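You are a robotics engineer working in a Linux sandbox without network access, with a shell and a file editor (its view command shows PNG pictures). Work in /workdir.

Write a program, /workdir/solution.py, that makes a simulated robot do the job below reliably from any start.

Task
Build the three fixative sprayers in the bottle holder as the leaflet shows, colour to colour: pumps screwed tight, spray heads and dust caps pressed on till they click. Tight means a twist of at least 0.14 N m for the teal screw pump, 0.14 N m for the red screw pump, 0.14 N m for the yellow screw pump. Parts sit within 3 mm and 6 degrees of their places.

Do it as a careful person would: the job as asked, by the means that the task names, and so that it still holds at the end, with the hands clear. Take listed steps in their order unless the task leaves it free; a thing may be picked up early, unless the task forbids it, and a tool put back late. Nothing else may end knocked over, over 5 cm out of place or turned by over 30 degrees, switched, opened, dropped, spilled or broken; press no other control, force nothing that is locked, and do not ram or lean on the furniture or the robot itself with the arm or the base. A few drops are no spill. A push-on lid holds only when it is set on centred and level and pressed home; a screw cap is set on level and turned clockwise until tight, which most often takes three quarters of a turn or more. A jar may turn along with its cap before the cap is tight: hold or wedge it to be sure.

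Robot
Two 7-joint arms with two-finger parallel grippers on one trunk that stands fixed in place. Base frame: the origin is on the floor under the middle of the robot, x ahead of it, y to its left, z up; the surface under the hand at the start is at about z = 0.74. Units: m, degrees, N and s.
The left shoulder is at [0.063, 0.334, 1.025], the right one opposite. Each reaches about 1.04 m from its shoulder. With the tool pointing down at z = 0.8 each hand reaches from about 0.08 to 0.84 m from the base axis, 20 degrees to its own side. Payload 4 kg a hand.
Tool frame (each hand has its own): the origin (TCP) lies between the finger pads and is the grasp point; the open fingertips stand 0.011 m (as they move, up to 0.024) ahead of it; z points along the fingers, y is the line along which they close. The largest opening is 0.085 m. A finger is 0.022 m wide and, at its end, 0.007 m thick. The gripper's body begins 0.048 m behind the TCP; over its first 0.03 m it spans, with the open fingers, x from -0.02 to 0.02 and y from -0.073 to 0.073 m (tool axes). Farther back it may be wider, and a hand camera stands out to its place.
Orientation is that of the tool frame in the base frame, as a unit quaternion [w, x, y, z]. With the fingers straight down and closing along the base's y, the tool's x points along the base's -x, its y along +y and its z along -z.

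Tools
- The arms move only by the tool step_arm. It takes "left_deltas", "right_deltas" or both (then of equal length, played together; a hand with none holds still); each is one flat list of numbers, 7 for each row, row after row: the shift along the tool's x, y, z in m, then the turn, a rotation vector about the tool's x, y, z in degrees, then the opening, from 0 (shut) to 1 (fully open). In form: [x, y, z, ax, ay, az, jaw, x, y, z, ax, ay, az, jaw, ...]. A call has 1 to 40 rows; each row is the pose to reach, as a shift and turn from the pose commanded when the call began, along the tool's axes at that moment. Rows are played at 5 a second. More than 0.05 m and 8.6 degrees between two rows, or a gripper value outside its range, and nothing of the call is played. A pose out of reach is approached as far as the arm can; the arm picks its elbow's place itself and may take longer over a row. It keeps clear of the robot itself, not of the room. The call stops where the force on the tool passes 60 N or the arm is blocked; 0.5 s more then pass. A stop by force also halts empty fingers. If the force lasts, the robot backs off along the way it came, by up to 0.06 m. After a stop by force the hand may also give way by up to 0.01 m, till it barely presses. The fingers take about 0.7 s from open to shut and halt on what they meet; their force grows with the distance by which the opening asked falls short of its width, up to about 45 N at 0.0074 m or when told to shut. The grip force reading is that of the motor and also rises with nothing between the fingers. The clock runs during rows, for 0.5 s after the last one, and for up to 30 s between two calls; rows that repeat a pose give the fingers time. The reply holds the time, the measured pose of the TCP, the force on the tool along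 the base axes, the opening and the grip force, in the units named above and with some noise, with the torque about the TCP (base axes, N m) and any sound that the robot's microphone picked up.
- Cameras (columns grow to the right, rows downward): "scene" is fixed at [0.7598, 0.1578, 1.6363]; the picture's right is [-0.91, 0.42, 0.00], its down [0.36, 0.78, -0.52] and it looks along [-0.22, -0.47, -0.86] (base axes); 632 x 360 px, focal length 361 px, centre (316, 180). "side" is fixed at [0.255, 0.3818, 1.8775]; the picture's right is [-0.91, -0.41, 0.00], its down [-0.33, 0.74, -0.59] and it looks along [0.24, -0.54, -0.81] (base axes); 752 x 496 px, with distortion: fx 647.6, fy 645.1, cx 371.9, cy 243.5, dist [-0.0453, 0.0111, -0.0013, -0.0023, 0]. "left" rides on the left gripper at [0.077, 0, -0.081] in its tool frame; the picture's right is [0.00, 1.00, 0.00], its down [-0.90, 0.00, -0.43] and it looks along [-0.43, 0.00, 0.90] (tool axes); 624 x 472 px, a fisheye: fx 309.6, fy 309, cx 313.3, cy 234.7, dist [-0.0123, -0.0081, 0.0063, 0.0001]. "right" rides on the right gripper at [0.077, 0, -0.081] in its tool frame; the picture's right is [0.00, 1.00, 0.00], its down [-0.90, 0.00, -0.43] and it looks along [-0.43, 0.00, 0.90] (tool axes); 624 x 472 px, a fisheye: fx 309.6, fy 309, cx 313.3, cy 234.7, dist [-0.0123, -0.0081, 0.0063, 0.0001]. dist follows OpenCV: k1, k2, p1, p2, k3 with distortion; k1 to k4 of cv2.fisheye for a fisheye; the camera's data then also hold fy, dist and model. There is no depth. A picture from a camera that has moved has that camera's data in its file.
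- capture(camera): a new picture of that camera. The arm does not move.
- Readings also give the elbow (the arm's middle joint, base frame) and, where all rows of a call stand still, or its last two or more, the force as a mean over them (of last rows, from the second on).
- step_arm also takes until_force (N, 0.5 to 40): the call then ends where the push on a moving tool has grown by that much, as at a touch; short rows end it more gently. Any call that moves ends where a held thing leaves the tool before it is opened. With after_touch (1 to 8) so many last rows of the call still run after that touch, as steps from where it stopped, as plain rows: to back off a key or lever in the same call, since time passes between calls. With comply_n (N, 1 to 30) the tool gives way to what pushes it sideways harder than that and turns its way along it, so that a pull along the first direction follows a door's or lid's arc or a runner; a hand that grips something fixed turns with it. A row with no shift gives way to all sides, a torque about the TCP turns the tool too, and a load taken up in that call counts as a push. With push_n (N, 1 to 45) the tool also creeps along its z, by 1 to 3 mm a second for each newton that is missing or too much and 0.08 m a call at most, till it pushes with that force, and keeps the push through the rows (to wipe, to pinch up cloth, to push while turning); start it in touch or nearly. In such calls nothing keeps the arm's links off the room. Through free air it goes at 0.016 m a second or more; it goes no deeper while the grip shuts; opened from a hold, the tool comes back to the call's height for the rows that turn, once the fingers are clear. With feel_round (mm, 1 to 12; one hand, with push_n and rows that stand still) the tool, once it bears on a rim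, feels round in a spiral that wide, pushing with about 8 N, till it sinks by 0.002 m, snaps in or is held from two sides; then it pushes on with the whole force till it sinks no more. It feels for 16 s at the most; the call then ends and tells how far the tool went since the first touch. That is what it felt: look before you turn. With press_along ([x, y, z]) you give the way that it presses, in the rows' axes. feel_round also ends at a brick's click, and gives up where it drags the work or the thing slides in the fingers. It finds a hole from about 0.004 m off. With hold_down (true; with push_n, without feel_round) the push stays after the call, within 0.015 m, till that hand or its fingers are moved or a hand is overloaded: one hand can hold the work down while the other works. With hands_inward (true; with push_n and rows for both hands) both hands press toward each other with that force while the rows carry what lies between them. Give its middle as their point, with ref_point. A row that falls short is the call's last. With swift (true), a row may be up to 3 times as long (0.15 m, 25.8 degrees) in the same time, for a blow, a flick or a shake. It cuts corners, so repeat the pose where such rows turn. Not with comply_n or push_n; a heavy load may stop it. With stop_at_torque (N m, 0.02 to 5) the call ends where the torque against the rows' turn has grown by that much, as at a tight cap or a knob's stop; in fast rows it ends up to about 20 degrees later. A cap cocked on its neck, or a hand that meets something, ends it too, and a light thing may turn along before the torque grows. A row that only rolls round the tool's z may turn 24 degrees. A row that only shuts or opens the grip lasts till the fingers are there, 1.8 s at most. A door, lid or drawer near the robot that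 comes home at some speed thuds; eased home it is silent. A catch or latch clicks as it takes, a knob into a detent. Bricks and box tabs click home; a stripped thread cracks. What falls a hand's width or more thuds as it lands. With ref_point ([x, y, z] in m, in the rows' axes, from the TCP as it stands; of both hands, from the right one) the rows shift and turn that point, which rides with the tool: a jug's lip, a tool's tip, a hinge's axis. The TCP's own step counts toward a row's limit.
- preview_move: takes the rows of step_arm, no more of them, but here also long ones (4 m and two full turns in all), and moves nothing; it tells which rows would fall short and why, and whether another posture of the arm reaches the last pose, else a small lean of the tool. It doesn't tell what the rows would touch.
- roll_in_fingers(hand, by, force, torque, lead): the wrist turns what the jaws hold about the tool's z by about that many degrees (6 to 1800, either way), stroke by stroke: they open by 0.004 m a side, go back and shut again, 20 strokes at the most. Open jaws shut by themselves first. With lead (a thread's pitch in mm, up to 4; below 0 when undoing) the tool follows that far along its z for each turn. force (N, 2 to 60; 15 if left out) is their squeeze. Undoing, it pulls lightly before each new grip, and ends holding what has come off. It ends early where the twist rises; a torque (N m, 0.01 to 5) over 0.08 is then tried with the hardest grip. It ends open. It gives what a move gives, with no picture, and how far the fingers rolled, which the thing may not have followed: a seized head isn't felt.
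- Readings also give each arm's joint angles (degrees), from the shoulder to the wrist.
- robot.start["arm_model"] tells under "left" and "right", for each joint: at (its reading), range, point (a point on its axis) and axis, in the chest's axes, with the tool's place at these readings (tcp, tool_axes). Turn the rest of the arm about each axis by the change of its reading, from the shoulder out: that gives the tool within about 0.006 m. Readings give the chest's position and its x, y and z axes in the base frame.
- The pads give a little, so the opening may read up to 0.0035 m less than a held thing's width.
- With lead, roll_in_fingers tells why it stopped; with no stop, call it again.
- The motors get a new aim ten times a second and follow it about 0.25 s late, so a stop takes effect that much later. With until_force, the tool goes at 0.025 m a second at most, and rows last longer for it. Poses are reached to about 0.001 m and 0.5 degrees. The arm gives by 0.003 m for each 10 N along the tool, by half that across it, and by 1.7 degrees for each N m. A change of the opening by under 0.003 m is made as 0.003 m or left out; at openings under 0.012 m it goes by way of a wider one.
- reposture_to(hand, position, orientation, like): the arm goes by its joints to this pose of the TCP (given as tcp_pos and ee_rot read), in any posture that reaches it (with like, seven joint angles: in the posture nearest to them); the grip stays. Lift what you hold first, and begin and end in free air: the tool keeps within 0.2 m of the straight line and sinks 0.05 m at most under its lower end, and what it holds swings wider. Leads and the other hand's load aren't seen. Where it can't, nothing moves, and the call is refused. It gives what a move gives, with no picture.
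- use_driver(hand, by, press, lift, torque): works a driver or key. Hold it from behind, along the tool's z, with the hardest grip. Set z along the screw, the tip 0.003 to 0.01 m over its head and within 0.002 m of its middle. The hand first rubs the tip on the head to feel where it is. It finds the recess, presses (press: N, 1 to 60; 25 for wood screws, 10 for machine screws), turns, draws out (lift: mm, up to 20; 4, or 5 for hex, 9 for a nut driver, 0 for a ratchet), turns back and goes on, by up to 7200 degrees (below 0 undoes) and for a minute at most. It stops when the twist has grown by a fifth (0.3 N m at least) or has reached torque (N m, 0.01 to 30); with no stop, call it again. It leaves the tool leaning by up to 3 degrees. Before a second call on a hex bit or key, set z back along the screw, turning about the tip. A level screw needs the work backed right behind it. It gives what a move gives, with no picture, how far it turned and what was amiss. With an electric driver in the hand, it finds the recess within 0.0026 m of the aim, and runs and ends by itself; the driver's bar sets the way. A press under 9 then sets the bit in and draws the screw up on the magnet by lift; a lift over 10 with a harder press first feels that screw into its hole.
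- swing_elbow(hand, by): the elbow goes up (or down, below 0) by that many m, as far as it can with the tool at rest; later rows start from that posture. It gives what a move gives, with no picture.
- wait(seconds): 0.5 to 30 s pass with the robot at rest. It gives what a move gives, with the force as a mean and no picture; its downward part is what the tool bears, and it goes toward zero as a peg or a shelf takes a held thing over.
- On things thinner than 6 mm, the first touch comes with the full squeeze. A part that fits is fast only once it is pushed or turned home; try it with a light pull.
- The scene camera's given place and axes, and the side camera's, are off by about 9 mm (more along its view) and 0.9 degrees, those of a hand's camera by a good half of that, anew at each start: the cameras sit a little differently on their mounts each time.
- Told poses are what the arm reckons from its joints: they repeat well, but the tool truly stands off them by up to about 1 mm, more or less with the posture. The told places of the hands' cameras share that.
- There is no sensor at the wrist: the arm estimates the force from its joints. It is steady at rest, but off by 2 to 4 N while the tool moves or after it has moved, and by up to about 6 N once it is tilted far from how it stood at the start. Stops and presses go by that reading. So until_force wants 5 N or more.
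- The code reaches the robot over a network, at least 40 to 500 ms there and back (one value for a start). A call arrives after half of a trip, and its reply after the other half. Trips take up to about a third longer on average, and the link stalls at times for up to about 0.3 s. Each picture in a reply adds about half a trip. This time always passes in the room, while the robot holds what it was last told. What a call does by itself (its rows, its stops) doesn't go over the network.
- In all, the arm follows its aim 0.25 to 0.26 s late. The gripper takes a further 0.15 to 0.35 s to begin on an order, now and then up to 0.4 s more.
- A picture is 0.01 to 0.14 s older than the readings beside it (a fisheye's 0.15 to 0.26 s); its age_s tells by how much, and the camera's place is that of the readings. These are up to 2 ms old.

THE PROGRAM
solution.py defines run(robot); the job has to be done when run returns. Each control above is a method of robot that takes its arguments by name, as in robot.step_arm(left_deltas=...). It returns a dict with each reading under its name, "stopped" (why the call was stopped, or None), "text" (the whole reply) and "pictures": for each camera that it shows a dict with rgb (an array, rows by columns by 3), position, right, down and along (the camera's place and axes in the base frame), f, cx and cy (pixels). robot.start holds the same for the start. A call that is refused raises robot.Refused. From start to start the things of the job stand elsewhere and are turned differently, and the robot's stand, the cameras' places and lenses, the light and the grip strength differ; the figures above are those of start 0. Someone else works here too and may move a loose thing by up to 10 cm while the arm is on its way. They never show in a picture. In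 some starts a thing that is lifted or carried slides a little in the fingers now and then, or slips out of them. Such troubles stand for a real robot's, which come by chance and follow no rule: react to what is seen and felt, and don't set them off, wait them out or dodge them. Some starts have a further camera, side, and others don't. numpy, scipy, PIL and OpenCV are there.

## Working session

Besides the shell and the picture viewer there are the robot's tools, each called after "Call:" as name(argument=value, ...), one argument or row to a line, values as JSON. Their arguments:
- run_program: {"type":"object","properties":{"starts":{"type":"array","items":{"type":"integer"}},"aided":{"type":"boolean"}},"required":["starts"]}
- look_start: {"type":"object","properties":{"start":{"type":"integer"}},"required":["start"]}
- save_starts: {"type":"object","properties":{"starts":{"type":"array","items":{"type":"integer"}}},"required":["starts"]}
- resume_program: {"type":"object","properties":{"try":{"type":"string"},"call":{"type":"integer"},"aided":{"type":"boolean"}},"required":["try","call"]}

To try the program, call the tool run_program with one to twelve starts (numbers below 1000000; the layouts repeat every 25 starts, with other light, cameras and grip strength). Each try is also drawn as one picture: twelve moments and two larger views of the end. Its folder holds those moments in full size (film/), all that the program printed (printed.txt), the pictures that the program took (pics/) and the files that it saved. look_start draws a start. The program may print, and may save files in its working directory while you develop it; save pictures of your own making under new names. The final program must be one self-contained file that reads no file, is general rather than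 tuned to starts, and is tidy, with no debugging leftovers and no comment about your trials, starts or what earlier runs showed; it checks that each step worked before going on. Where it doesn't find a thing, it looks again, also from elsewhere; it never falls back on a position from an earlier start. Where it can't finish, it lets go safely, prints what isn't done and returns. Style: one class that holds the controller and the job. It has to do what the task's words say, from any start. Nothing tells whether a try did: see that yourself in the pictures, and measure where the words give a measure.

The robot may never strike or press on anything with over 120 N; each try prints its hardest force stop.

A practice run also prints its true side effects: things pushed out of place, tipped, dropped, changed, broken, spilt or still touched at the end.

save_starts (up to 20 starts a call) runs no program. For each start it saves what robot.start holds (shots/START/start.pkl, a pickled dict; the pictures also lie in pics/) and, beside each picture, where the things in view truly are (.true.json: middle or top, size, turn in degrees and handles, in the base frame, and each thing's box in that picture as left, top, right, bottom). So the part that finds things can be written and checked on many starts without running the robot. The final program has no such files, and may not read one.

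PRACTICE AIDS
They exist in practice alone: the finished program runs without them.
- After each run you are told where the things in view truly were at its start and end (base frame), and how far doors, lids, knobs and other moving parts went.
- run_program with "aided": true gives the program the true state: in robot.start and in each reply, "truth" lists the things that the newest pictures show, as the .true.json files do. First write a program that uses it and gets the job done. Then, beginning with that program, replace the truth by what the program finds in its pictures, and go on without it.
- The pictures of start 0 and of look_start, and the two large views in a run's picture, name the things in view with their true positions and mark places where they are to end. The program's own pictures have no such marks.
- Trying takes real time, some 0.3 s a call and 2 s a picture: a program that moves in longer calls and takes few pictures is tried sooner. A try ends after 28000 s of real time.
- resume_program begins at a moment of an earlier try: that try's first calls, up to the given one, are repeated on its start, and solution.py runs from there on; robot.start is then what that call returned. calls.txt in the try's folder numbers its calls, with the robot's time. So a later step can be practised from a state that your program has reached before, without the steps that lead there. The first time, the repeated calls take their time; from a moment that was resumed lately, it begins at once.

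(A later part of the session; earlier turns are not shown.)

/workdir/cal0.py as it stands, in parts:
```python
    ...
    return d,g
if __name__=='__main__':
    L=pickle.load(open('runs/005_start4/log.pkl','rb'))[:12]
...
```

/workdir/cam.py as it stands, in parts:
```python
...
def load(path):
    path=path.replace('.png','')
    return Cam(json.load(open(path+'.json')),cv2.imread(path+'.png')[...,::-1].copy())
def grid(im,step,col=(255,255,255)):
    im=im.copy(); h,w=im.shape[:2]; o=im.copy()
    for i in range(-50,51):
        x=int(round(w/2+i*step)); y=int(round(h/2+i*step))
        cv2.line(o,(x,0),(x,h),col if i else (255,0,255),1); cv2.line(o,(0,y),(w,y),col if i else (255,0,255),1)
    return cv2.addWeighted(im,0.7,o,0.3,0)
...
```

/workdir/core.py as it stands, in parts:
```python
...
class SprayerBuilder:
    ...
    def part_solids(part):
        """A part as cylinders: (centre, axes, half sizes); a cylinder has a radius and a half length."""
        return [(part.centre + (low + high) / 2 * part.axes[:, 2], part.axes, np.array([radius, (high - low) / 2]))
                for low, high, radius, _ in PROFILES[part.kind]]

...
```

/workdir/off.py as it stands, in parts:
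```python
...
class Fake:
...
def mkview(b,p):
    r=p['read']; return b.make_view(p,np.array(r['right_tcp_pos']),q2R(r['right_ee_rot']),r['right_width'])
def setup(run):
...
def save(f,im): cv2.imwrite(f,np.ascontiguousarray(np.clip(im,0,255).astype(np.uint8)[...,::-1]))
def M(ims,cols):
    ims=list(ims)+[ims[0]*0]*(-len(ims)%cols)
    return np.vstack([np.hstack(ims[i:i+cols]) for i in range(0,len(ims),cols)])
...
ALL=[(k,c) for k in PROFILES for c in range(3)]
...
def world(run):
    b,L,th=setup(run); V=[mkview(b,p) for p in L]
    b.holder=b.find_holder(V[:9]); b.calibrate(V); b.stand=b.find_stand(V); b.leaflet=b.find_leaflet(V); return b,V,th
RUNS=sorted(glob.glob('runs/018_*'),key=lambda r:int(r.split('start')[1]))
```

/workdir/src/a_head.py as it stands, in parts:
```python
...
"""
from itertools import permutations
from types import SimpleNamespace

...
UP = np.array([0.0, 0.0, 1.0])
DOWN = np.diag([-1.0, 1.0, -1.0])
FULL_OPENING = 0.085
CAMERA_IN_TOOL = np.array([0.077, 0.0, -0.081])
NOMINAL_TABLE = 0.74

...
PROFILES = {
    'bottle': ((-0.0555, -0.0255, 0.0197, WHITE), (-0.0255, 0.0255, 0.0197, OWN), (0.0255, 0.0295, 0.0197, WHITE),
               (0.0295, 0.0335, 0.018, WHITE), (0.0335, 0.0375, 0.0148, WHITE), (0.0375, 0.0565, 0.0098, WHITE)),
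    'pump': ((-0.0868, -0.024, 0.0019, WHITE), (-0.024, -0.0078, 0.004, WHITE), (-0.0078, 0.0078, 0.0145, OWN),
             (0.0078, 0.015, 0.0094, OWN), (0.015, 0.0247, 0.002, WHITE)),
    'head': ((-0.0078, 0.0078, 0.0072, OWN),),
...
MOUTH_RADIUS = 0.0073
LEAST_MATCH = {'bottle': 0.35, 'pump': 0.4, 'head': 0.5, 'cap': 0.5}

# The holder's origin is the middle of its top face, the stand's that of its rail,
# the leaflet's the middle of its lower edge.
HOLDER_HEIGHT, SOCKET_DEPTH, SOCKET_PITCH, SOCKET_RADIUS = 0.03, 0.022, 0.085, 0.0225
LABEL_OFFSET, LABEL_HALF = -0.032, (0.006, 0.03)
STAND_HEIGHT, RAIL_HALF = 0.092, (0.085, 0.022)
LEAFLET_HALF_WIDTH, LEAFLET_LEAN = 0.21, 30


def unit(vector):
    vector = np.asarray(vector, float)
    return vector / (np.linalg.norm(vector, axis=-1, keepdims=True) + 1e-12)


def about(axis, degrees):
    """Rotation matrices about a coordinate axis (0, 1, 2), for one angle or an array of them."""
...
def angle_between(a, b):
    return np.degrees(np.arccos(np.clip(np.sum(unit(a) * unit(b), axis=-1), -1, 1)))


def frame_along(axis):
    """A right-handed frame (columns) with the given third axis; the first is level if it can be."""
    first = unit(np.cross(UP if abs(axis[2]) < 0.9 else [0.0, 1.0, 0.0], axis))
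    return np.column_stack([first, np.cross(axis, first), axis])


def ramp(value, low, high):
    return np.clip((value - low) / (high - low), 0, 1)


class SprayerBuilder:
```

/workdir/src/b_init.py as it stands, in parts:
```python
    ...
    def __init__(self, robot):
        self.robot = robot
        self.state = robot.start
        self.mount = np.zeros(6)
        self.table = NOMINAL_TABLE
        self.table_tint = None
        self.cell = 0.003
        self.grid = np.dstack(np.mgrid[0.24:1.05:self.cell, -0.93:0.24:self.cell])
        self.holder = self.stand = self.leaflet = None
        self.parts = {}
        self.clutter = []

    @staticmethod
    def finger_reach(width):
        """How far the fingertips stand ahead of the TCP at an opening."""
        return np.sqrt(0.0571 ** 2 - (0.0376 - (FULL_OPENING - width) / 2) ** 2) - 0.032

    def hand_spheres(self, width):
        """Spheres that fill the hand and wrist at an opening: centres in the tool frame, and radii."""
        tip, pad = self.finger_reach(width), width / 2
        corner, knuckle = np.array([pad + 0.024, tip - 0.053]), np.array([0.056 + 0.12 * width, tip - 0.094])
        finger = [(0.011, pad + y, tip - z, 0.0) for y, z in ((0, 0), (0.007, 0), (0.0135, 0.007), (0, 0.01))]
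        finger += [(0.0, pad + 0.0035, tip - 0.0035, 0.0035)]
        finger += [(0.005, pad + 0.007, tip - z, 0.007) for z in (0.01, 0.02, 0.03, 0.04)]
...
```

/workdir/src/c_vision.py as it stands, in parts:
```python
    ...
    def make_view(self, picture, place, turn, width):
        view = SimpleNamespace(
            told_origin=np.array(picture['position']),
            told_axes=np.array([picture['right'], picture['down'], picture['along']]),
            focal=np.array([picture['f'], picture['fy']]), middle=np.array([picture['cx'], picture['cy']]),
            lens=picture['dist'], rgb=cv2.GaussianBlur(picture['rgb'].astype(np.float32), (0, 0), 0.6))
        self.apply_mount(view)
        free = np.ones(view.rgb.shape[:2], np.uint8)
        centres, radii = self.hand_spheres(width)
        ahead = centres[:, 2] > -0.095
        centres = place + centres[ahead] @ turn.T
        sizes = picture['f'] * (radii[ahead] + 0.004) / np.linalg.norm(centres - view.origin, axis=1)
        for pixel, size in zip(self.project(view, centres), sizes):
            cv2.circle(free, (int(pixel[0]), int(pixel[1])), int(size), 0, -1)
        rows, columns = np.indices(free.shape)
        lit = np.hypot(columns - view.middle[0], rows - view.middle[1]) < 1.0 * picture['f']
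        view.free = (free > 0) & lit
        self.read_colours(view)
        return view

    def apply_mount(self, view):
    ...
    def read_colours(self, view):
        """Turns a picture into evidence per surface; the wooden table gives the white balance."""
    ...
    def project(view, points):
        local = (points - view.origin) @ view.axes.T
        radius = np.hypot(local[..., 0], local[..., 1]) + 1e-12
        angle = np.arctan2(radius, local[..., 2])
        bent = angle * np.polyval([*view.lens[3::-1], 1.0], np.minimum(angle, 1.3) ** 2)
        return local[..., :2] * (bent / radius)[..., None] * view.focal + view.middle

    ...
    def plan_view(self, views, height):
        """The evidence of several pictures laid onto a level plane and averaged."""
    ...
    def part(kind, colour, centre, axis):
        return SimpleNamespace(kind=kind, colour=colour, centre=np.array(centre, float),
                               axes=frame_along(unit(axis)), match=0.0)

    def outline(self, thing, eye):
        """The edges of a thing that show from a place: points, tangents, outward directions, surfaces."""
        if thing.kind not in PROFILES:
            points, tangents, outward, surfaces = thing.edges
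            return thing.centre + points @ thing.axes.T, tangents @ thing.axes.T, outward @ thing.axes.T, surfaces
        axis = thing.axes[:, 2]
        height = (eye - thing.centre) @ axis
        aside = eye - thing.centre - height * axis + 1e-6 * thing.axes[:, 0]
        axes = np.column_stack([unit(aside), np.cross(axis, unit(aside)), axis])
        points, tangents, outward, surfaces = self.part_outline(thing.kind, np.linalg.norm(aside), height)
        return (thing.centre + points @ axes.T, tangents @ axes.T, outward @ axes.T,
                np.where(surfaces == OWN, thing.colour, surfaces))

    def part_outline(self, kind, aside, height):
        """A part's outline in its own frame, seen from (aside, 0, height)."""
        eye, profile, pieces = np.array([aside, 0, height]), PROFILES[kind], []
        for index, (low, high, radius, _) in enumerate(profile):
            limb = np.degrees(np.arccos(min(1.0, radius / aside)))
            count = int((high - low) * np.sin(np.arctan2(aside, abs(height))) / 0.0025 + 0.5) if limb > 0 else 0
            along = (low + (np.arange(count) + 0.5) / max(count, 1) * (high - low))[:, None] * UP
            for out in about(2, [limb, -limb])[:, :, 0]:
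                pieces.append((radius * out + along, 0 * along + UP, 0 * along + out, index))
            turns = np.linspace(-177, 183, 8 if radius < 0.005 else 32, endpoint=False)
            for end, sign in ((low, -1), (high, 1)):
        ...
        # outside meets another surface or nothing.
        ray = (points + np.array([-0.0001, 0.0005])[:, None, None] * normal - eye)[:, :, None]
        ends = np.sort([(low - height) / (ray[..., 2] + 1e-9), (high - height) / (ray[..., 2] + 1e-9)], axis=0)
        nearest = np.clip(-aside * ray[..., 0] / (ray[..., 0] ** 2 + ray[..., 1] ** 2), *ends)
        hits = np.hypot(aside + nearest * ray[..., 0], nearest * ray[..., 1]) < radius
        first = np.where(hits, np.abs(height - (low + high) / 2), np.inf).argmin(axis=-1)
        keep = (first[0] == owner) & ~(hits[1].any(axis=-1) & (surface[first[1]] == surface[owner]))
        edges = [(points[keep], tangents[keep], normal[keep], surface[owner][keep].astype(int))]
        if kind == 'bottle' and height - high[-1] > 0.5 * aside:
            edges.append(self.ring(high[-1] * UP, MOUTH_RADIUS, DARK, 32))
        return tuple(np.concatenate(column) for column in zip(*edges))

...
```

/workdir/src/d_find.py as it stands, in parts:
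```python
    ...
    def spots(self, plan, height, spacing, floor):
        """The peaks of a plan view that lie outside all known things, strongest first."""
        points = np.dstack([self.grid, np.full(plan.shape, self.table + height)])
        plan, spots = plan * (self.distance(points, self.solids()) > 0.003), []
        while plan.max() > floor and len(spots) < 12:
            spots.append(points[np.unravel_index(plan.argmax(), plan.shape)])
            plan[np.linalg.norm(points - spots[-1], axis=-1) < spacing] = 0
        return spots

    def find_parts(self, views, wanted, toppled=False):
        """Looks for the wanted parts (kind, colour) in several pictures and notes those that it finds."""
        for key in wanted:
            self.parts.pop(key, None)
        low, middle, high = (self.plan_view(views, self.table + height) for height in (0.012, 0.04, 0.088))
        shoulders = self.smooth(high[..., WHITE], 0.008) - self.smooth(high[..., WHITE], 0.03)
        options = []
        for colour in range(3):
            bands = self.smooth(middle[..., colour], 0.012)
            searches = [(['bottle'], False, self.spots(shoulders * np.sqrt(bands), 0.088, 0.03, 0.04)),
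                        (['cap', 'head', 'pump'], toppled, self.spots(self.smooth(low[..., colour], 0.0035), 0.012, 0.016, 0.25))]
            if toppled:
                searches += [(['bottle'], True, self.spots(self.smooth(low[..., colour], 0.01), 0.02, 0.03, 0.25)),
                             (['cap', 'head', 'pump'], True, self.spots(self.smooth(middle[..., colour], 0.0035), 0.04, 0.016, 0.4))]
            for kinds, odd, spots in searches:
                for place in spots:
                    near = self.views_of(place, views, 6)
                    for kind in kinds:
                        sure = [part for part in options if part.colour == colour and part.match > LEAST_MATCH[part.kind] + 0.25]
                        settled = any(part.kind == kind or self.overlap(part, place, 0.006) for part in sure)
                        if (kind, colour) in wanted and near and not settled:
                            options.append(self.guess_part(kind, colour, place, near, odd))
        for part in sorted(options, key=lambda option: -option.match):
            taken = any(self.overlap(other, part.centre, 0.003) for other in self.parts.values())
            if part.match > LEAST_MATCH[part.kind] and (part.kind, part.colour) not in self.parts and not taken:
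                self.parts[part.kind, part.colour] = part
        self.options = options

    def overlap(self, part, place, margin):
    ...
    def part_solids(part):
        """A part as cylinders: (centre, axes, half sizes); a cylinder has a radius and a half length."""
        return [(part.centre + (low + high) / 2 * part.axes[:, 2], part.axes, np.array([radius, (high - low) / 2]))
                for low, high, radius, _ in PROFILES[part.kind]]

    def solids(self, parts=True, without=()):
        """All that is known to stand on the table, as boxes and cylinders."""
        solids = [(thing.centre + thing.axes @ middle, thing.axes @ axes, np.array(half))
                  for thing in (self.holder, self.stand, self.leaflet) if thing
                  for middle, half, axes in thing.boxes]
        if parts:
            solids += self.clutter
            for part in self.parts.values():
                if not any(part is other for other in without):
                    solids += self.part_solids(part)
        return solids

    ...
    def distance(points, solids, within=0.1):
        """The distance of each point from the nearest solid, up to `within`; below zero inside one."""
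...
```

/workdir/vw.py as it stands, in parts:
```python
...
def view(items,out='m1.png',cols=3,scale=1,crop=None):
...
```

```bash
cd /workdir; python3 - <<'E'
import re
def sub(f,a,b,n=1):
    s=open(f).read(); assert s.count(a)>=1,(f,a); open(f,'w').write(s.replace(a,b) if n==0 else s.replace(a,b,n))
sub('src/a_head.py',"""CAMERA_IN_TOOL = np.array([0.077, 0.0, -0.081])
""","""CAMERA_IN_TOOL, CAMERA_AIM = np.array([0.077, 0.0, -0.081]), np.array([-0.43, 0.0, 0.903])
""")
sub('src/a_head.py',"""'head': 0.5, 'cap': 0.5}
""","""'head': 0.5, 'cap': 0.5}

# Per part: its height over the holder's top when it is home, how much higher it is at the first
# touch, and how high over that it waits before it is lowered.
SEAT = {'bottle': 0.0335, 'pump': 0.084, 'head': 0.11, 'cap': 0.108}
TOUCH = {'bottle': 0.0, 'pump': 0.006, 'head': 0.006, 'cap': 0.001}
HOVER = {'bottle': 0.045, 'pump': 0.1, 'head': 0.035, 'cap': 0.045}

# Per part: the point on its axis that is taken, how far behind the fingertips that point lies,
# and the angles between hand and axis with which the part can go straight into the sprayer.
ANCHOR = {'bottle': 0.018, 'pump': 0.0, 'head': 0.0, 'cap': 0.003}
INSET = {'bottle': 0.012, 'pump': 0.0065, 'head': 0.005, 'cap': 0.005}
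FITTING_TILTS = {'bottle': (0, 15, 30, 45, 55), 'pump': (45, 55, 70), 'head': (0, 15), 'cap': (0, 15)}
TILTS = (0, 15, 30, 45, 55, 70, 90, 110, 135, 150, 165, 180)
TIGHT = 0.14
""")
sub('src/a_head.py',"from itertools import permutations\n","from copy import copy\nfrom itertools import permutations\n")
sub('src/b_init.py',"""        self.clutter = []
""","""        self.clutter = []
        self.region = None
        self.sprayers = {}
        self.done = set()
        self.held = None
        self.clicked = False
        self.opening = FULL_OPENING
        model = robot.start['arm_model']['right']
        points = np.array(model['point'])
        self.shoulder = np.array(robot.start['chest position']) + [*points[0, :2], points[1, 2]]
        self.links = np.linalg.norm(np.diff([*points[[1, 3, 5]], model['tcp']], axis=0), axis=1)
        self.joint_ranges = np.array(model['range'])
""")
f='src/c_vision.py'
sub(f,"""        free = np.ones(view.rgb.shape[:2], np.uint8)
        centres, radii = self.hand_spheres(width)
        ahead = centres[:, 2] > -0.095
        centres = place + centres[ahead] @ turn.T
        sizes = picture['f'] * (radii[ahead] + 0.004) / np.linalg.norm(centres - view.origin, axis=1)
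        for pixel, size in zip(self.project(view, centres), sizes):
            cv2.circle(free, (int(pixel[0]), int(pixel[1])), int(size), 0, -1)
        rows, columns = np.indices(free.shape)
        lit = np.hypot(columns - view.middle[0], rows - view.middle[1]) < 1.0 * picture['f']
        view.free = (free > 0) & lit
        self.read_colours(view)
        return view
""","""        rows, columns = np.indices(view.rgb.shape[:2])
        view.free = view.lit = np.hypot(columns - view.middle[0], rows - view.middle[1]) < picture['f']
        centres, radii = self.hand_spheres(width)
        ahead = centres[:, 2] > -0.095
        self.cover(view, place + centres[ahead] @ turn.T, radii[ahead] + 0.004)
        self.read_colours(view)
        return view

    def cover(self, view, centres, radii):
        \"\"\"Marks the pixels that some spheres hide.\"\"\"
        free = view.free.astype(np.uint8)
        sizes = view.focal[0] * radii / np.linalg.norm(centres - view.origin, axis=1)
        for pixel, size in zip(self.project(view, centres), sizes):
            cv2.circle(free, (int(pixel[0]), int(pixel[1])), int(size), 0, -1)
        view.free = free > 0
""")
sub(f,"""        return SimpleNamespace(kind=kind, colour=colour, centre=np.array(centre, float),
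                               axes=frame_along(unit(axis)), match=0.0)
""","""        return SimpleNamespace(kind=kind, colour=colour, profile=PROFILES[kind], centre=np.array(centre, float),
                               axes=frame_along(unit(axis)), match=0.0)

    def seat(self, kind, colour, raised=0.0):
        \"\"\"A part as it sits in its sprayer, on what stands there already.\"\"\"
        if kind == 'bottle':
            socket = SOCKET_PITCH * (1 - self.holder.slots.index(colour))
            place = self.holder.centre + socket * self.holder.axes[:, 1]
        else:
            place = self.sprayers[colour].centre
        return self.part(kind, colour, [*place[:2], self.holder.centre[2] + SEAT[kind] + raised], UP)

    def sprayer(self, kind, colour, raised=0.0):
        \"\"\"The outside of a sprayer whose topmost part is of the given kind.\"\"\"
        top, profile = self.seat(kind, colour, raised), list(PROFILES['bottle'][1:])
        for upper in list(PROFILES)[1:list(PROFILES).index(kind) + 1]:
            shift = SEAT[upper] - SEAT['bottle'] + raised * (upper == kind)
            pieces = [(low + shift, high + shift, radius, surface)
                      for low, high, radius, surface in PROFILES[upper] if high > 0]
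            profile = [(low, min(high, pieces[0][0]), radius, surface)
                       for low, high, radius, surface in profile if low < pieces[0][0]] + pieces
        top.profile, top.centre[2] = profile, self.holder.centre[2] + SEAT['bottle']
        return top
""")
sub(f,"self.part_outline(thing.kind, np.linalg","self.part_outline(thing, np.linalg")
sub(f,"def part_outline(self, kind, aside, height)","def part_outline(self, part, aside, height)")
sub(f,"np.array([aside, 0, height]), PROFILES[kind], []","np.array([aside, 0, height]), part.profile, []")
sub(f,"if kind == 'bottle' and height - high[-1]","if part.kind == 'bottle' and height - high[-1]")
f='src/d_find.py'
sub(f,"in PROFILES[part.kind]]\n","in part.profile]\n")
sub(f,"        self.options = options\n","")
sub(f,"for part in self.parts.values():\n                if not any","for part in [*self.parts.values(), *self.sprayers.values()]:\n                if not any")
sub(f,"""    def find_parts(""","""    def find_clutter(self, views):
        \"\"\"Notes long coloured things that are no part of the job, so that the hand keeps off them.\"\"\"
        points = np.dstack([self.grid, np.full(self.grid.shape[:2], self.table + 0.018)])
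        coloured = self.plan_view(views, self.table + 0.018)[..., :3].max(axis=-1) > 0.5
        labels, count = ndimage.label(coloured & (self.distance(points, self.solids(parts=False)) > 0.02))
        for label in range(1, count + 1):
            blob = points[labels == label]
            middle = blob.mean(axis=0)
            if np.linalg.norm(blob - middle, axis=1).max() > 0.06:
                axes = np.linalg.svd(blob - middle, full_matrices=False)[2].T
                half = np.abs((blob - middle) @ axes).max(axis=0) + [0.01, 0.005, 0.018]
                if half[1] < 0.025:
                    self.clutter.append((middle, axes, half))

    def find_parts(""")
sub(f,"and len(spots) < 12","and len(spots) < 16")
E
cat > src/e_move.py <<'E'

    # ------------------------------------------------------------------ moving

    def pose(self, hand='right'):
        w, x, y, z = self.state[hand + '_ee_rot']
        return np.array(self.state[hand + '_tcp_pos']), Rotation.from_quat([x, y, z, w]).as_matrix()

    def width(self):
        return self.state['right_width']

    def push(self):
        """The upward force on the working hand."""
        return self.state['right_wrist_force'][2]

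    def step(self, rows, hand='right', **options):
        """Plays rows of shifts and turns; True if nothing stopped them."""
        jaw = np.clip(self.opening / FULL_OPENING, 0, 1)
        rows = np.column_stack([rows, np.full(len(rows), jaw)])
        self.state = self.robot.step_arm(**{hand + '_deltas': rows.ravel().tolist()}, **options)
        self.clicked |= 'snap' in self.state['text']
        return self.state['stopped'] is None

    def grip(self, opening):
        self.opening = opening
        self.step(np.zeros((4, 6)))

    def rows_to(self, places, turns, hand='right'):
        place, turn = self.pose(hand)
        return np.hstack([(places - place) @ turn, Rotation.from_matrix(turn.T @ turns).as_rotvec(degrees=True)])

    def arrived(self, place, turn, shift=0.005, angle=3.0, hand='right'):
        row = self.rows_to(place, turn, hand)
        return np.linalg.norm(row[:3]) < shift and np.linalg.norm(row[3:]) < angle

    def follow(self, places, turns, hand='right', **options):
        """Follows a path; True if the hand got to its end."""
        while len(places):
            rows = self.rows_to(places[:39], turns[:39], hand)
            jumps = np.linalg.norm(np.diff(rows[:, 3:], axis=0), axis=1) > 8.5
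            ends = np.append(jumps | (np.linalg.norm(rows[1:, 3:], axis=1) > 160), True)
            count = ends.argmax() + 1
            if not self.step(rows[[*range(count), count - 1]], hand, **options):
                return False
            if not self.arrived(places[count - 1], turns[count - 1], 0.012, 3.0, hand):
                return False
            places, turns = places[count:], turns[count:]
        return True

    @staticmethod
    def line(start, end, long_way=False, stride=0.035):
        """Poses along a straight line, with the hand's lean and its yaw each changing evenly."""
        leans, yaws = [], []
        for _, turn in (start, end):
            leans.append(unit(np.cross(-UP, turn[:, 2])) * angle_between(-UP, turn[:, 2]))
            level = Rotation.from_rotvec(-leans[-1], degrees=True).as_matrix() @ turn @ DOWN
            yaws.append(np.degrees(np.arctan2(level[1, 0], level[0, 0])))
        lean, yaw, shift = leans[1] - leans[0], (yaws[1] - yaws[0] + 180) % 360 - 180, end[0] - start[0]
        yaw -= long_way * np.copysign(360, yaw)
        count = int(max(np.linalg.norm(shift) / stride, np.hypot(yaw, 1.4 * np.linalg.norm(lean)) / 7)) + 1
        shares = np.arange(1, count + 1)[:, None] / count
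        turns = Rotation.from_rotvec(leans[0] + shares * lean, degrees=True).as_matrix()
        return start[0] + shares * shift, turns @ about(2, yaws[0] + shares[:, 0] * yaw) @ DOWN

    def move(self, place, turn=None, stride=0.02, **options):
        """A short straight move."""
        start = self.pose()
        return self.follow(*self.line(start, (place, start[1] if turn is None else turn), stride=stride), **options)

    def settle(self, place, turn):
        """Takes out the last error of a pose."""
        for _ in range(3):
            if self.arrived(place, turn, 0.0005, 0.4) or not self.move(place, turn):
                break
        return self.arrived(place, turn, 0.0015, 1.5)

    def joints(self, places, turns):
        """The working arm's joint angles with the elbow up, and how far they are from a limit or a dead point."""
        upper, fore, hand = self.links
        wrist = places - hand * turns[..., 2] - self.shoulder
        span = np.linalg.norm(wrist, axis=-1)
        bend = np.arccos(np.clip((span ** 2 - upper ** 2 - fore ** 2) / (2 * upper * fore), -1, 1))
        pitch = np.arccos(wrist[..., 2] / span) - np.arctan2(fore * np.sin(bend), upper + fore * np.cos(bend))
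        heading = np.arctan2(wrist[..., 1], wrist[..., 0])
        forearm = about(2, np.degrees(heading)) @ about(1, np.degrees(pitch + bend))
        local = forearm.swapaxes(-1, -2) @ turns @ about(2, 180)
        angles = np.degrees(np.stack([
            heading, pitch, 0 * bend, bend, -np.arctan2(local[..., 1, 2], local[..., 0, 2]),
            np.arccos(np.clip(local[..., 2, 2], -1, 1)), -np.arctan2(local[..., 2, 1], -local[..., 2, 0])], axis=-1))
        slack = np.minimum(angles - self.joint_ranges[:, 0], self.joint_ranges[:, 1] - angles).min(axis=-1)
        return angles, np.minimum(slack, np.minimum(angles[..., 5], angles[..., 3] - 10))

    def clearance(self, places, turns, width, solids, held=None):
        """For each pose, the least gap between the hand, with what it holds, and the solids or the table."""
        centres, radii = self.hand_spheres(width)
        if held:
            centres, radii = (np.concatenate(pair) for pair in zip((centres, radii), self.part_spheres(held)))
        points = places[..., None, :] + centres @ turns.swapaxes(-1, -2)
        over_table = points[..., 2] - self.table + 0.02 * (centres[:, 2] > -0.02)
        return (np.minimum(self.distance(points, solids), over_table) - radii).min(axis=-1)

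    def within_reach(self, place, turn, height):
        """A pose raised to a height, and drawn in as far as the arm's length asks."""
        place = np.array([*place[:2], max(place[2], height)])
        wrist = place - self.links[2] * turn[:, 2] - self.shoulder
        room = np.sqrt(max(0.01, (0.97 * self.links[:2].sum()) ** 2 - wrist[2] ** 2))
        place[:2] -= unit(wrist[:2]) * max(0.0, np.linalg.norm(wrist[:2]) - room)
        return place, turn

    def route(self, goal):
        """The lowest path to a pose that keeps the hand off all things and the joints off their limits."""
        start, solids, width = self.pose(), self.solids(), self.width()
        ends = np.array([start[0], goal[0]]), np.array([start[1], goal[1]])
        gap = min(0.02, self.clearance(*ends, width, solids, self.held).min() - 0.002)
        slack = min(5.0, self.joints(*ends)[1].min() - 1)
        heights = [0.0, *(self.table + np.array([0.2, 0.27, 0.34]))]
        routes = [[start, self.within_reach(*start, z), self.within_reach(*goal, z), goal] for z in heights]
        middle = (self.shoulder + [0.48, 0.0, 0.03], about(2, 180) @ DOWN)
        routes += [[*stops[:2], middle, *stops[2:]] for stops in routes[2:]]
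        for stops in routes:
            legs = []
            for leg in zip(stops, stops[1:]):
                for long_way in (False, True):
                    places, turns = self.line(*leg, long_way)
                    angles, slacks = self.joints(np.vstack([leg[0][0], places]), np.array([leg[0][1], *turns]))
                    if (slacks.min() > slack and np.abs(np.diff(angles, axis=0)).max() < 45
                            and self.clearance(places, turns, width, solids, self.held).min() > gap):
                        legs.append((places, turns))
                        break
            if len(legs) == len(stops) - 1:
                return tuple(np.concatenate(column) for column in zip(*legs))
        return None

    def travel(self, place, turn):
        """Goes to a pose in free air; True if the hand got there."""
        if self.arrived(place, turn, 0.001, 1.0):
            return True
        path = self.route((place, turn))
        if path and self.follow(*path) and self.settle(place, turn):
            return True
        if self.held and not self.still_held():
            return False
        above = self.within_reach(place, turn, self.table + 0.36)
        self.move(*self.within_reach(*self.pose(), self.table + 0.36))
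        x, y, z, w = Rotation.from_matrix(turn).as_quat().tolist()
        try:
            self.state = self.robot.reposture_to(hand='right', position=above[0].tolist(), orientation=[w, x, y, z],
                                                 like=self.joints(*above)[0].tolist())
        except self.robot.Refused:
            return False
        path = self.route((place, turn))
        return bool(path) and self.follow(*path) and self.settle(place, turn)

    def park_other_arm(self):
        """Swings the left hand out to its own side, clear of the work and of the pictures."""
        place, turn = self.pose('left')
        shoulder = self.shoulder * [1, -1, 1]
        heading = np.degrees(np.arctan2(*(place - shoulder)[1::-1]))
        parked = shoulder + [0.34, 0.03, 0.045], about(2, 5 - heading) @ turn
        if not self.follow(*self.line((place, turn), parked), hand='left'):
            raise RuntimeError('the left arm could not be moved out of the way')

    def bear_down(self, force, until_click=False, lowest=-np.inf):
        """Presses straight down in small steps, holding the hand on its line while the arm gives.

        Returns how far the arm's aim has run ahead of the hand, for `ease_off`.
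        """
        (start, turn), idle, asked = self.pose(), self.push(), np.zeros(3)
        for _ in range(24):
            place, missing = self.pose()[0], force - (self.push() - idle)
            if missing < 1.5 or place[2] < lowest or (until_click and self.clicked):
                break
            shift = np.array([*(start - place)[:2], -min(0.0016, 0.0003 * missing)])
            asked += shift
            if not self.step([self.rows_to(place + shift, turn)] * 2):
                break
        return asked - (self.pose()[0] - start)

    def ease_off(self, ahead):
        place, turn = self.pose()
        self.step(np.linspace(0, 1, 5)[1:, None] * self.rows_to(place - ahead, turn))
E
cat > src/f_plan.py <<'E'

    # ------------------------------------------------------------------ planning

    @staticmethod
    def girth(kind):
        return 2 * max(radius for _, _, radius, _ in PROFILES[kind])

    @staticmethod
    def part_spheres(part):
        """Spheres along a part's axis that fill it: centres and radii."""
        heights, radii = np.array([(height, radius) for low, high, radius, _ in part.profile
                                   for height in np.arange(low + min(radius, high - low) / 2, high, 0.008)]).T
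        return part.centre + heights[:, None] * part.axes[:, 2], radii

    @staticmethod
    def carried(part, place, turn):
        """A part that is given in a frame, as seen from outside that frame."""
        moved = copy(part)
        moved.centre, moved.axes = place + turn @ part.centre, turn @ part.axes
        return moved

    def in_tool(self, part, place, turn):
        return self.carried(part, -place @ turn, turn.T)

    def over_table(self, places, turns, kind):
        """Poses raised as far as the shut fingertips need to stay off the table."""
        tips = places[..., 2] + self.finger_reach(self.girth(kind)) * turns[..., 2, 2]
        corners = tips - 0.011 * np.abs(turns[..., 2, 0]) - 0.02 * np.abs(turns[..., 2, 1])
        return places + np.maximum(0, self.table + 0.003 - corners)[..., None] * UP

    def grasp_places(self, part, turns):
        """Where the TCP has to be to take a part with the hand turned in the given ways."""
        pad = np.zeros(turns.shape[:-1])
        pad[..., 0] = -0.009 * turns[..., 2, 0] * (part.kind in ('head', 'cap'))
        pad[..., 2] = self.finger_reach(self.girth(part.kind)) - INSET[part.kind]
        anchor = part.centre + ANCHOR[part.kind] * part.axes[:, 2]
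        return self.over_table(anchor - np.einsum('...ij,...j->...i', turns, pad), turns, part.kind)

    def best_pose(self, kind, places, turns, ways, solids, bonus=0.0):
        """The best of several poses at which the hand opens or shuts, or None if none will do.

        `ways` holds, per pose, the shifts from it that the hand has to pass on its way in and out.
        """
        passed = places[:, None] + ways
        slack = self.joints(passed, turns[:, None])[1].min(axis=1)
        lean, effort = angle_between(turns[..., 2], -UP), np.abs(self.joints(places, turns)[0][:, 6])
        usable = np.flatnonzero((slack > 8) & (lean < 72) & (np.abs(turns[:, 2, 1]) < 0.15))
        score = (bonus + 2 * ramp(slack, 8, 35) - lean / 60 - effort / 400)[usable]
        best = None
        for spare, worth in ((0.009, 1.0), (0.004, 0.0)):
            opening = self.girth(kind) + 2 * spare
            gaps = self.clearance(passed[usable], turns[usable, None], opening, solids).min(axis=1)
            for index, gap, total in zip(usable, gaps, score + worth + 3 * np.sqrt(ramp(gaps, 0, 0.02))):
                if gap > 0.001 and (best is None or total > best.score):
                    best = SimpleNamespace(place=places[index], turn=turns[index], opening=opening, score=total)
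        return best

    def best_grasp(self, part, tilt):
        """The best way to take a part with a given angle between the hand and the part's axis."""
        spins = about(2, np.arange(0, 360, 15))
        turns = np.concatenate([part.axes @ spins @ about(1, signed) @ DOWN for signed in {tilt, -tilt}])
        places, solids = self.grasp_places(part, turns), self.solids(without=[part])
        ways = -np.linspace(0, self.standoff(part), 5)[:, None] * turns[:, None, :, 2]
        eyes = places + ways[:, -1] + turns @ CAMERA_IN_TOOL
        sight = part.centre + np.linspace(0.1, 1, 16)[:, None] * (eyes[:, None] - part.centre)
        hidden = self.distance(sight, solids, 0.01).min(axis=1) < 0.006
        low = ramp(angle_between(eyes - part.centre, UP), 35, 65)
        return self.best_pose(part.kind, places, turns, ways, solids, -3.0 * hidden - 2 * low)

    @staticmethod
    def standoff(part):
        """How far back along the fingers the hand waits and looks before it takes a part."""
        return 0.08 if part.kind == 'bottle' else 0.06

    def best_placing(self, held, target):
        """The best way to bring a held part (given in the tool's frame) to a target pose."""
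        turns = target.axes @ about(2, np.arange(0, 360, 15)) @ frame_along(held.axes[:, 2]).T
        places = self.over_table(target.centre - turns @ held.centre, turns, held.kind)
        shares = np.linspace(0, 1, 4)[:, None]
        ways = np.concatenate([shares * (HOVER[held.kind] * UP + 0 * places[:, None]),
                               -shares * self.standoff(held) * turns[:, None, :, 2]], axis=1)
        own = [self.parts.get((held.kind, held.colour))]
        own += [self.sprayers.get(held.colour)] * bool(target.centre[2] > self.table + 0.1)
        placing = self.best_pose(held.kind, places, turns, ways, self.solids(without=own))
        if placing is None or (placing.place + placing.turn @ held.centre - target.centre)[2] > 0.012:
            return None
        placing.target = target
        return placing

    def rests(self, part):
        """Poses on the open table for a part, in groups: upright, lying, upside down."""
        points = np.dstack([self.grid, np.full(self.grid.shape[:2], self.table + 0.02)])[::5, ::5].reshape(-1, 3)
        points = points[((points[:, :2] > self.region[0]) & (points[:, :2] < self.region[1])).all(axis=1)]
        solids = self.solids(without=[self.parts.get((part.kind, part.colour))])
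        reach = np.linalg.norm((points - self.shoulder)[:, :2], axis=1)
        score = self.distance(points, solids, 0.1) - 0.3 * np.maximum(0, np.abs(reach - 0.54) - 0.07)
        score -= 0.03 * np.linalg.norm(points - self.holder.centre, axis=1)
        upright, lying, inverted = [], [], []
        for _ in range(2):
            floor = points[score.argmax()] - 0.02 * UP
            score[np.linalg.norm(points - floor, axis=1) < 0.1] = -np.inf
            inward = unit((self.shoulder - floor) * [1, 1, 0])
            for axis in about(2, [-90, -45, 0, 45, 90]) @ inward:
                lying.append(self.part(part.kind, part.colour, floor + self.girth(part.kind) / 2 * UP, axis))
            if part.kind != 'pump':
                upright.append(self.part(part.kind, part.colour, floor - part.profile[0][0] * UP, UP))
            if part.kind in ('head', 'cap'):
                inverted.append(self.part(part.kind, part.colour, floor + part.profile[-1][1] * UP, -UP))
        return [[rest for rest in group if self.distance(self.part_spheres(rest)[0], solids).min() > 0.03]
                for group in (upright, lying, inverted)]

    def plan(self, part, to_sprayer=True):
        """A grasp that takes a part straight into its sprayer; failing that, one that gives it a better rest."""
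        grasps = {}
        stages = [(FITTING_TILTS[part.kind], [self.seat(part.kind, part.colour, TOUCH[part.kind])])] if to_sprayer else []
        stages += [(TILTS, group) for group in self.rests(part)]
        for stage, (tilts, targets) in enumerate(stages):
            options = []
            for tilt in tilts if targets else ():
                if tilt not in grasps:
                    grasps[tilt] = self.best_grasp(part, tilt)
                grasp = grasps[tilt]
                placing = grasp and self.place_among(self.in_tool(part, grasp.place, grasp.turn), targets)
                if placing:
                    options.append((grasp.score + placing.score, tilt))
            if options:
                grasp = grasps[max(options)[1]]
                grasp.direct = to_sprayer and stage == 0
                return grasp
        return None

    def place_among(self, held, targets):
        placings = [self.best_placing(held, target) for target in targets]
        return max(filter(None, placings), key=lambda placing: placing.score, default=None)
E
cat > tplan.py <<'E'
from off import *
for run in RUNS:
    n=int(run[14:]); b,V,th=world(run); b.find_clutter(V); b.find_parts(V,ALL)
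    pickle.dump((b.holder,b.stand,b.leaflet,b.parts,b.table,b.clutter),open(f'w{n}.pkl','wb'))
    print(n,len(b.parts),[(c[0].round(3),c[2].round(3)) for c in b.clutter])
E
python3 tplan.py
cat > tplan2.py <<'E'
from off import *
for run in RUNS:
    n=int(run[14:]); b=SprayerBuilder(Fake(n)); b.holder,b.stand,b.leaflet,b.parts,b.table,b.clutter=pickle.load(open(f'w{n}.pkl','rb'))
    P=np.array([p.centre[:2] for p in b.parts.values()]); b.region=P.min(0),P.max(0); out=[]; t0=time.time()
    for k,c in ALL:
        p=b.parts.get((k,c))
        g=p and b.plan(p)
        if g: out.append(f"{k[0]}{c}:{'D' if g.direct else 'R'}{angle_between(-g.turn[:,2],p.axes[:,2]):.0f}/{g.score:.1f}{'n' if g.opening<b.girth(k)+.01 else ''}{'v' if g.turn[2,0]<-.1 else ''}")
        else: out.append(f'{k[0]}{c}:NONE')
        b.parts.pop((k,c),None); b.sprayers[c]=b.sprayer(k,c)
    print(n,' '.join(out),round(time.time()-t0,1))
E
python3 tplan2.py
```

```text
0 12 [(array([0.68 , 0.122, 0.757]), array([0.155, 0.013, 0.018]))]
1 12 [(array([0.635, 0.069, 0.757]), array([0.15 , 0.014, 0.018]))]
2 12 [(array([0.634, 0.122, 0.757]), array([0.15 , 0.013, 0.018]))]
3 12 [(array([0.643, 0.072, 0.757]), array([0.158, 0.014, 0.018]))]
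5 12 [(array([0.632, 0.12 , 0.757]), array([0.152, 0.014, 0.018]))]
6 12 [(array([0.685, 0.12 , 0.757]), array([0.15 , 0.014, 0.018]))]
7 12 [(array([0.682, 0.12 , 0.757]), array([0.153, 0.014, 0.018]))]
8 12 [(array([0.633, 0.071, 0.757]), array([0.151, 0.013, 0.018]))]
9 12 [(array([0.684, 0.122, 0.757]), array([0.151, 0.013, 0.018]))]
10 12 [(array([0.635, 0.022, 0.757]), array([0.15 , 0.013, 0.018]))]
11 12 [(array([0.68 , 0.121, 0.757]), array([0.155, 0.013, 0.018]))]
24 12 [(array([0.634, 0.12 , 0.757]), array([0.15 , 0.014, 0.018]))]
0 b0:D15/5.7 b1:D15/5.7 b2:D0/6.0 p0:NONE p1:D55/2.0 p2:D70/4.3 h0:D0/5.9 h1:D15/5.5v h2:D0/5.3 c0:D0/5.9 c1:D0/6.0 c2:D0/5.4 1.9
1 b0:D0/5.5 b1:D0/5.7 b2:D0/6.0 p0:D70/5.0 p1:NONE p2:D55/5.1 h0:D0/5.8 h1:D0/5.4 h2:D0/4.8 c0:D15/5.1 c1:D0/6.0 c2:D15/5.7 1.9
2 b0:D0/6.0 b1:D0/6.0 b2:D0/6.0 p0:R90/5.9 p1:NONE p2:NONE h0:D0/5.9 h1:D0/6.0 h2:D0/6.0 c0:D0/5.7 c1:D0/5.4 c2:D0/6.0 2.0
3 b0:D0/6.0 b1:D15/5.7v b2:D0/6.0 p0:NONE p1:D55/4.2 p2:D70/5.4 h0:D0/5.8 h1:D0/5.7 h2:D0/5.2 c0:D0/6.0 c1:D0/6.0 c2:D0/6.0 2.0
5 b0:D0/6.0 b1:D15/5.7 b2:D0/6.0 p0:R90/5.9 p1:D55/4.4 p2:R90/5.7 h0:D0/5.9 h1:D0/4.6 h2:D0/6.0 c0:D0/5.9 c1:D0/6.0 c2:D15/5.7 2.0
6 b0:D0/6.0 b1:D0/6.0 b2:D15/5.7 p0:R90/5.9 p1:D55/4.9 p2:NONE h0:D0/5.5 h1:D0/5.2 h2:D0/5.3 c0:D15/5.6 c1:D0/5.8 c2:NONE 2.1
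7 b0:D0/5.7 b1:D0/6.0 b2:D15/5.7 p0:NONE p1:D55/5.1 p2:D45/3.1 h0:D0/5.9 h1:D0/5.5 h2:D0/5.8 c0:D0/6.0 c1:D0/2.9n c2:D15/5.7 1.9
8 b0:D15/5.7 b1:D15/5.7 b2:D0/6.0 p0:R110/4.0 p1:NONE p2:D70/5.4 h0:D0/5.6 h1:D0/4.4 h2:D0/5.9 c0:D0/5.5 c1:D0/5.6 c2:D0/5.8 1.9
9 b0:D15/5.7 b1:D15/5.3 b2:D0/6.0 p0:R90/2.5 p1:NONE p2:R110/4.6 h0:D0/5.4 h1:D0/5.7 h2:D0/6.0 c0:D0/5.1 c1:D15/5.6 c2:D15/5.2 1.8
10 b0:D15/5.7 b1:D0/6.0 b2:D0/6.0 p0:R90/5.7 p1:D55/4.7 p2:D70/2.5 h0:D0/4.4 h1:D15/5.3v h2:D0/5.6 c0:D0/5.7 c1:D15/4.0 c2:D0/5.9 1.9
11 b0:D0/6.0 b1:D15/5.7 b2:D15/5.4 p0:NONE p1:D55/5.1 p2:R90/5.9 h0:D0/4.6 h1:R30/4.8 h2:D15/5.7 c0:D15/5.7 c1:D15/5.7 c2:D0/6.0 1.7
24 b0:D15/5.7 b1:D0/6.0 b2:D0/6.0 p0:NONE p1:R110/4.0 p2:D45/2.7 h0:D15/4.0 h1:D0/5.8 h2:D0/6.0 c0:D0/5.5 c1:D0/6.0 c2:D0/4.6 2.0
```

```bash
cd /workdir; cat > tdraw.py <<'E'
from off import *
def top(b,key=None,poses=(),c=None,half=0.15,S=1400):
    c=b.parts[key].centre if c is None else c
    n=int(2*half*S); im=np.full((n,n,3),235,np.uint8)
    px=lambda p:(int((half-(p[1]-c[1]))*S),int((half-(p[0]-c[0]))*S))
    def solid(s,col):
        ce,ax,h=s
        if len(h)==3: P=np.array([[i,j,k] for i in(-1,1) for j in(-1,1) for k in(-1,1)])*h
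        else: P=np.concatenate([about(2,np.arange(0,360,20))[:,:,0]*h[0]+k*h[1]*UP for k in(-1,1)])
        cv2.polylines(im,[cv2.convexHull(np.array([px(p) for p in ce+P@ax.T]))],True,col,1,cv2.LINE_AA)
    for s in b.solids(parts=False)+b.clutter: solid(s,(90,60,20))
    for p in [*b.parts.values(),*b.sprayers.values()]:
        for s in b.part_solids(p): solid(s,[(0,150,150),(220,0,0),(190,160,0)][p.colour])
    for pl,R,w in poses:
        C,r=b.hand_spheres(w)
        for q,rr in zip(pl+C@R.T,r):
            if q[2]-rr<0.88: cv2.circle(im,px(q),max(1,int(rr*S)),(120,120,255),1)
    return im
if __name__=='__main__':
    ims=[]
    for run in RUNS:
        n=int(run[14:]); b=SprayerBuilder(Fake(n)); b.holder,b.stand,b.leaflet,b.parts,b.table,b.clutter=pickle.load(open(f'w{n}.pkl','rb'))
        P=np.array([p.centre[:2] for p in b.parts.values()]); b.region=P.min(0),P.max(0)
        for k,c in ALL:
            p=b.parts.get((k,c))
            if b.plan(p) is None:
                im=top(b,(k,c)); cv2.putText(im,f'{n} {k}{c} z{p.centre[2]:.3f} a{p.axes[2,2]:.2f}',(5,20),0,.6,(0,0,0)); ims.append(im)
                print(n,k,c,[t for t in TILTS if b.best_grasp(p,t)],[len(g) for g in b.rests(p)])
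            b.parts.pop((k,c),None); b.sprayers[c]=b.sprayer(k,c)
    save('m1.png',M(ims,4))
E
python3 tdraw.py
```

```text
0 pump 0 [] [0, 7, 0]
1 pump 1 [] [0, 4, 0]
2 pump 1 [] [0, 6, 0]
2 pump 2 [] [0, 6, 0]
3 pump 0 [] [0, 9, 0]
6 pump 2 [] [0, 5, 0]
6 cap 2 [] [2, 10, 2]
7 pump 0 [] [0, 9, 0]
8 pump 1 [] [0, 7, 0]
9 pump 1 [] [0, 7, 0]
11 pump 0 [] [0, 6, 0]
24 pump 0 [] [0, 10, 0]
```

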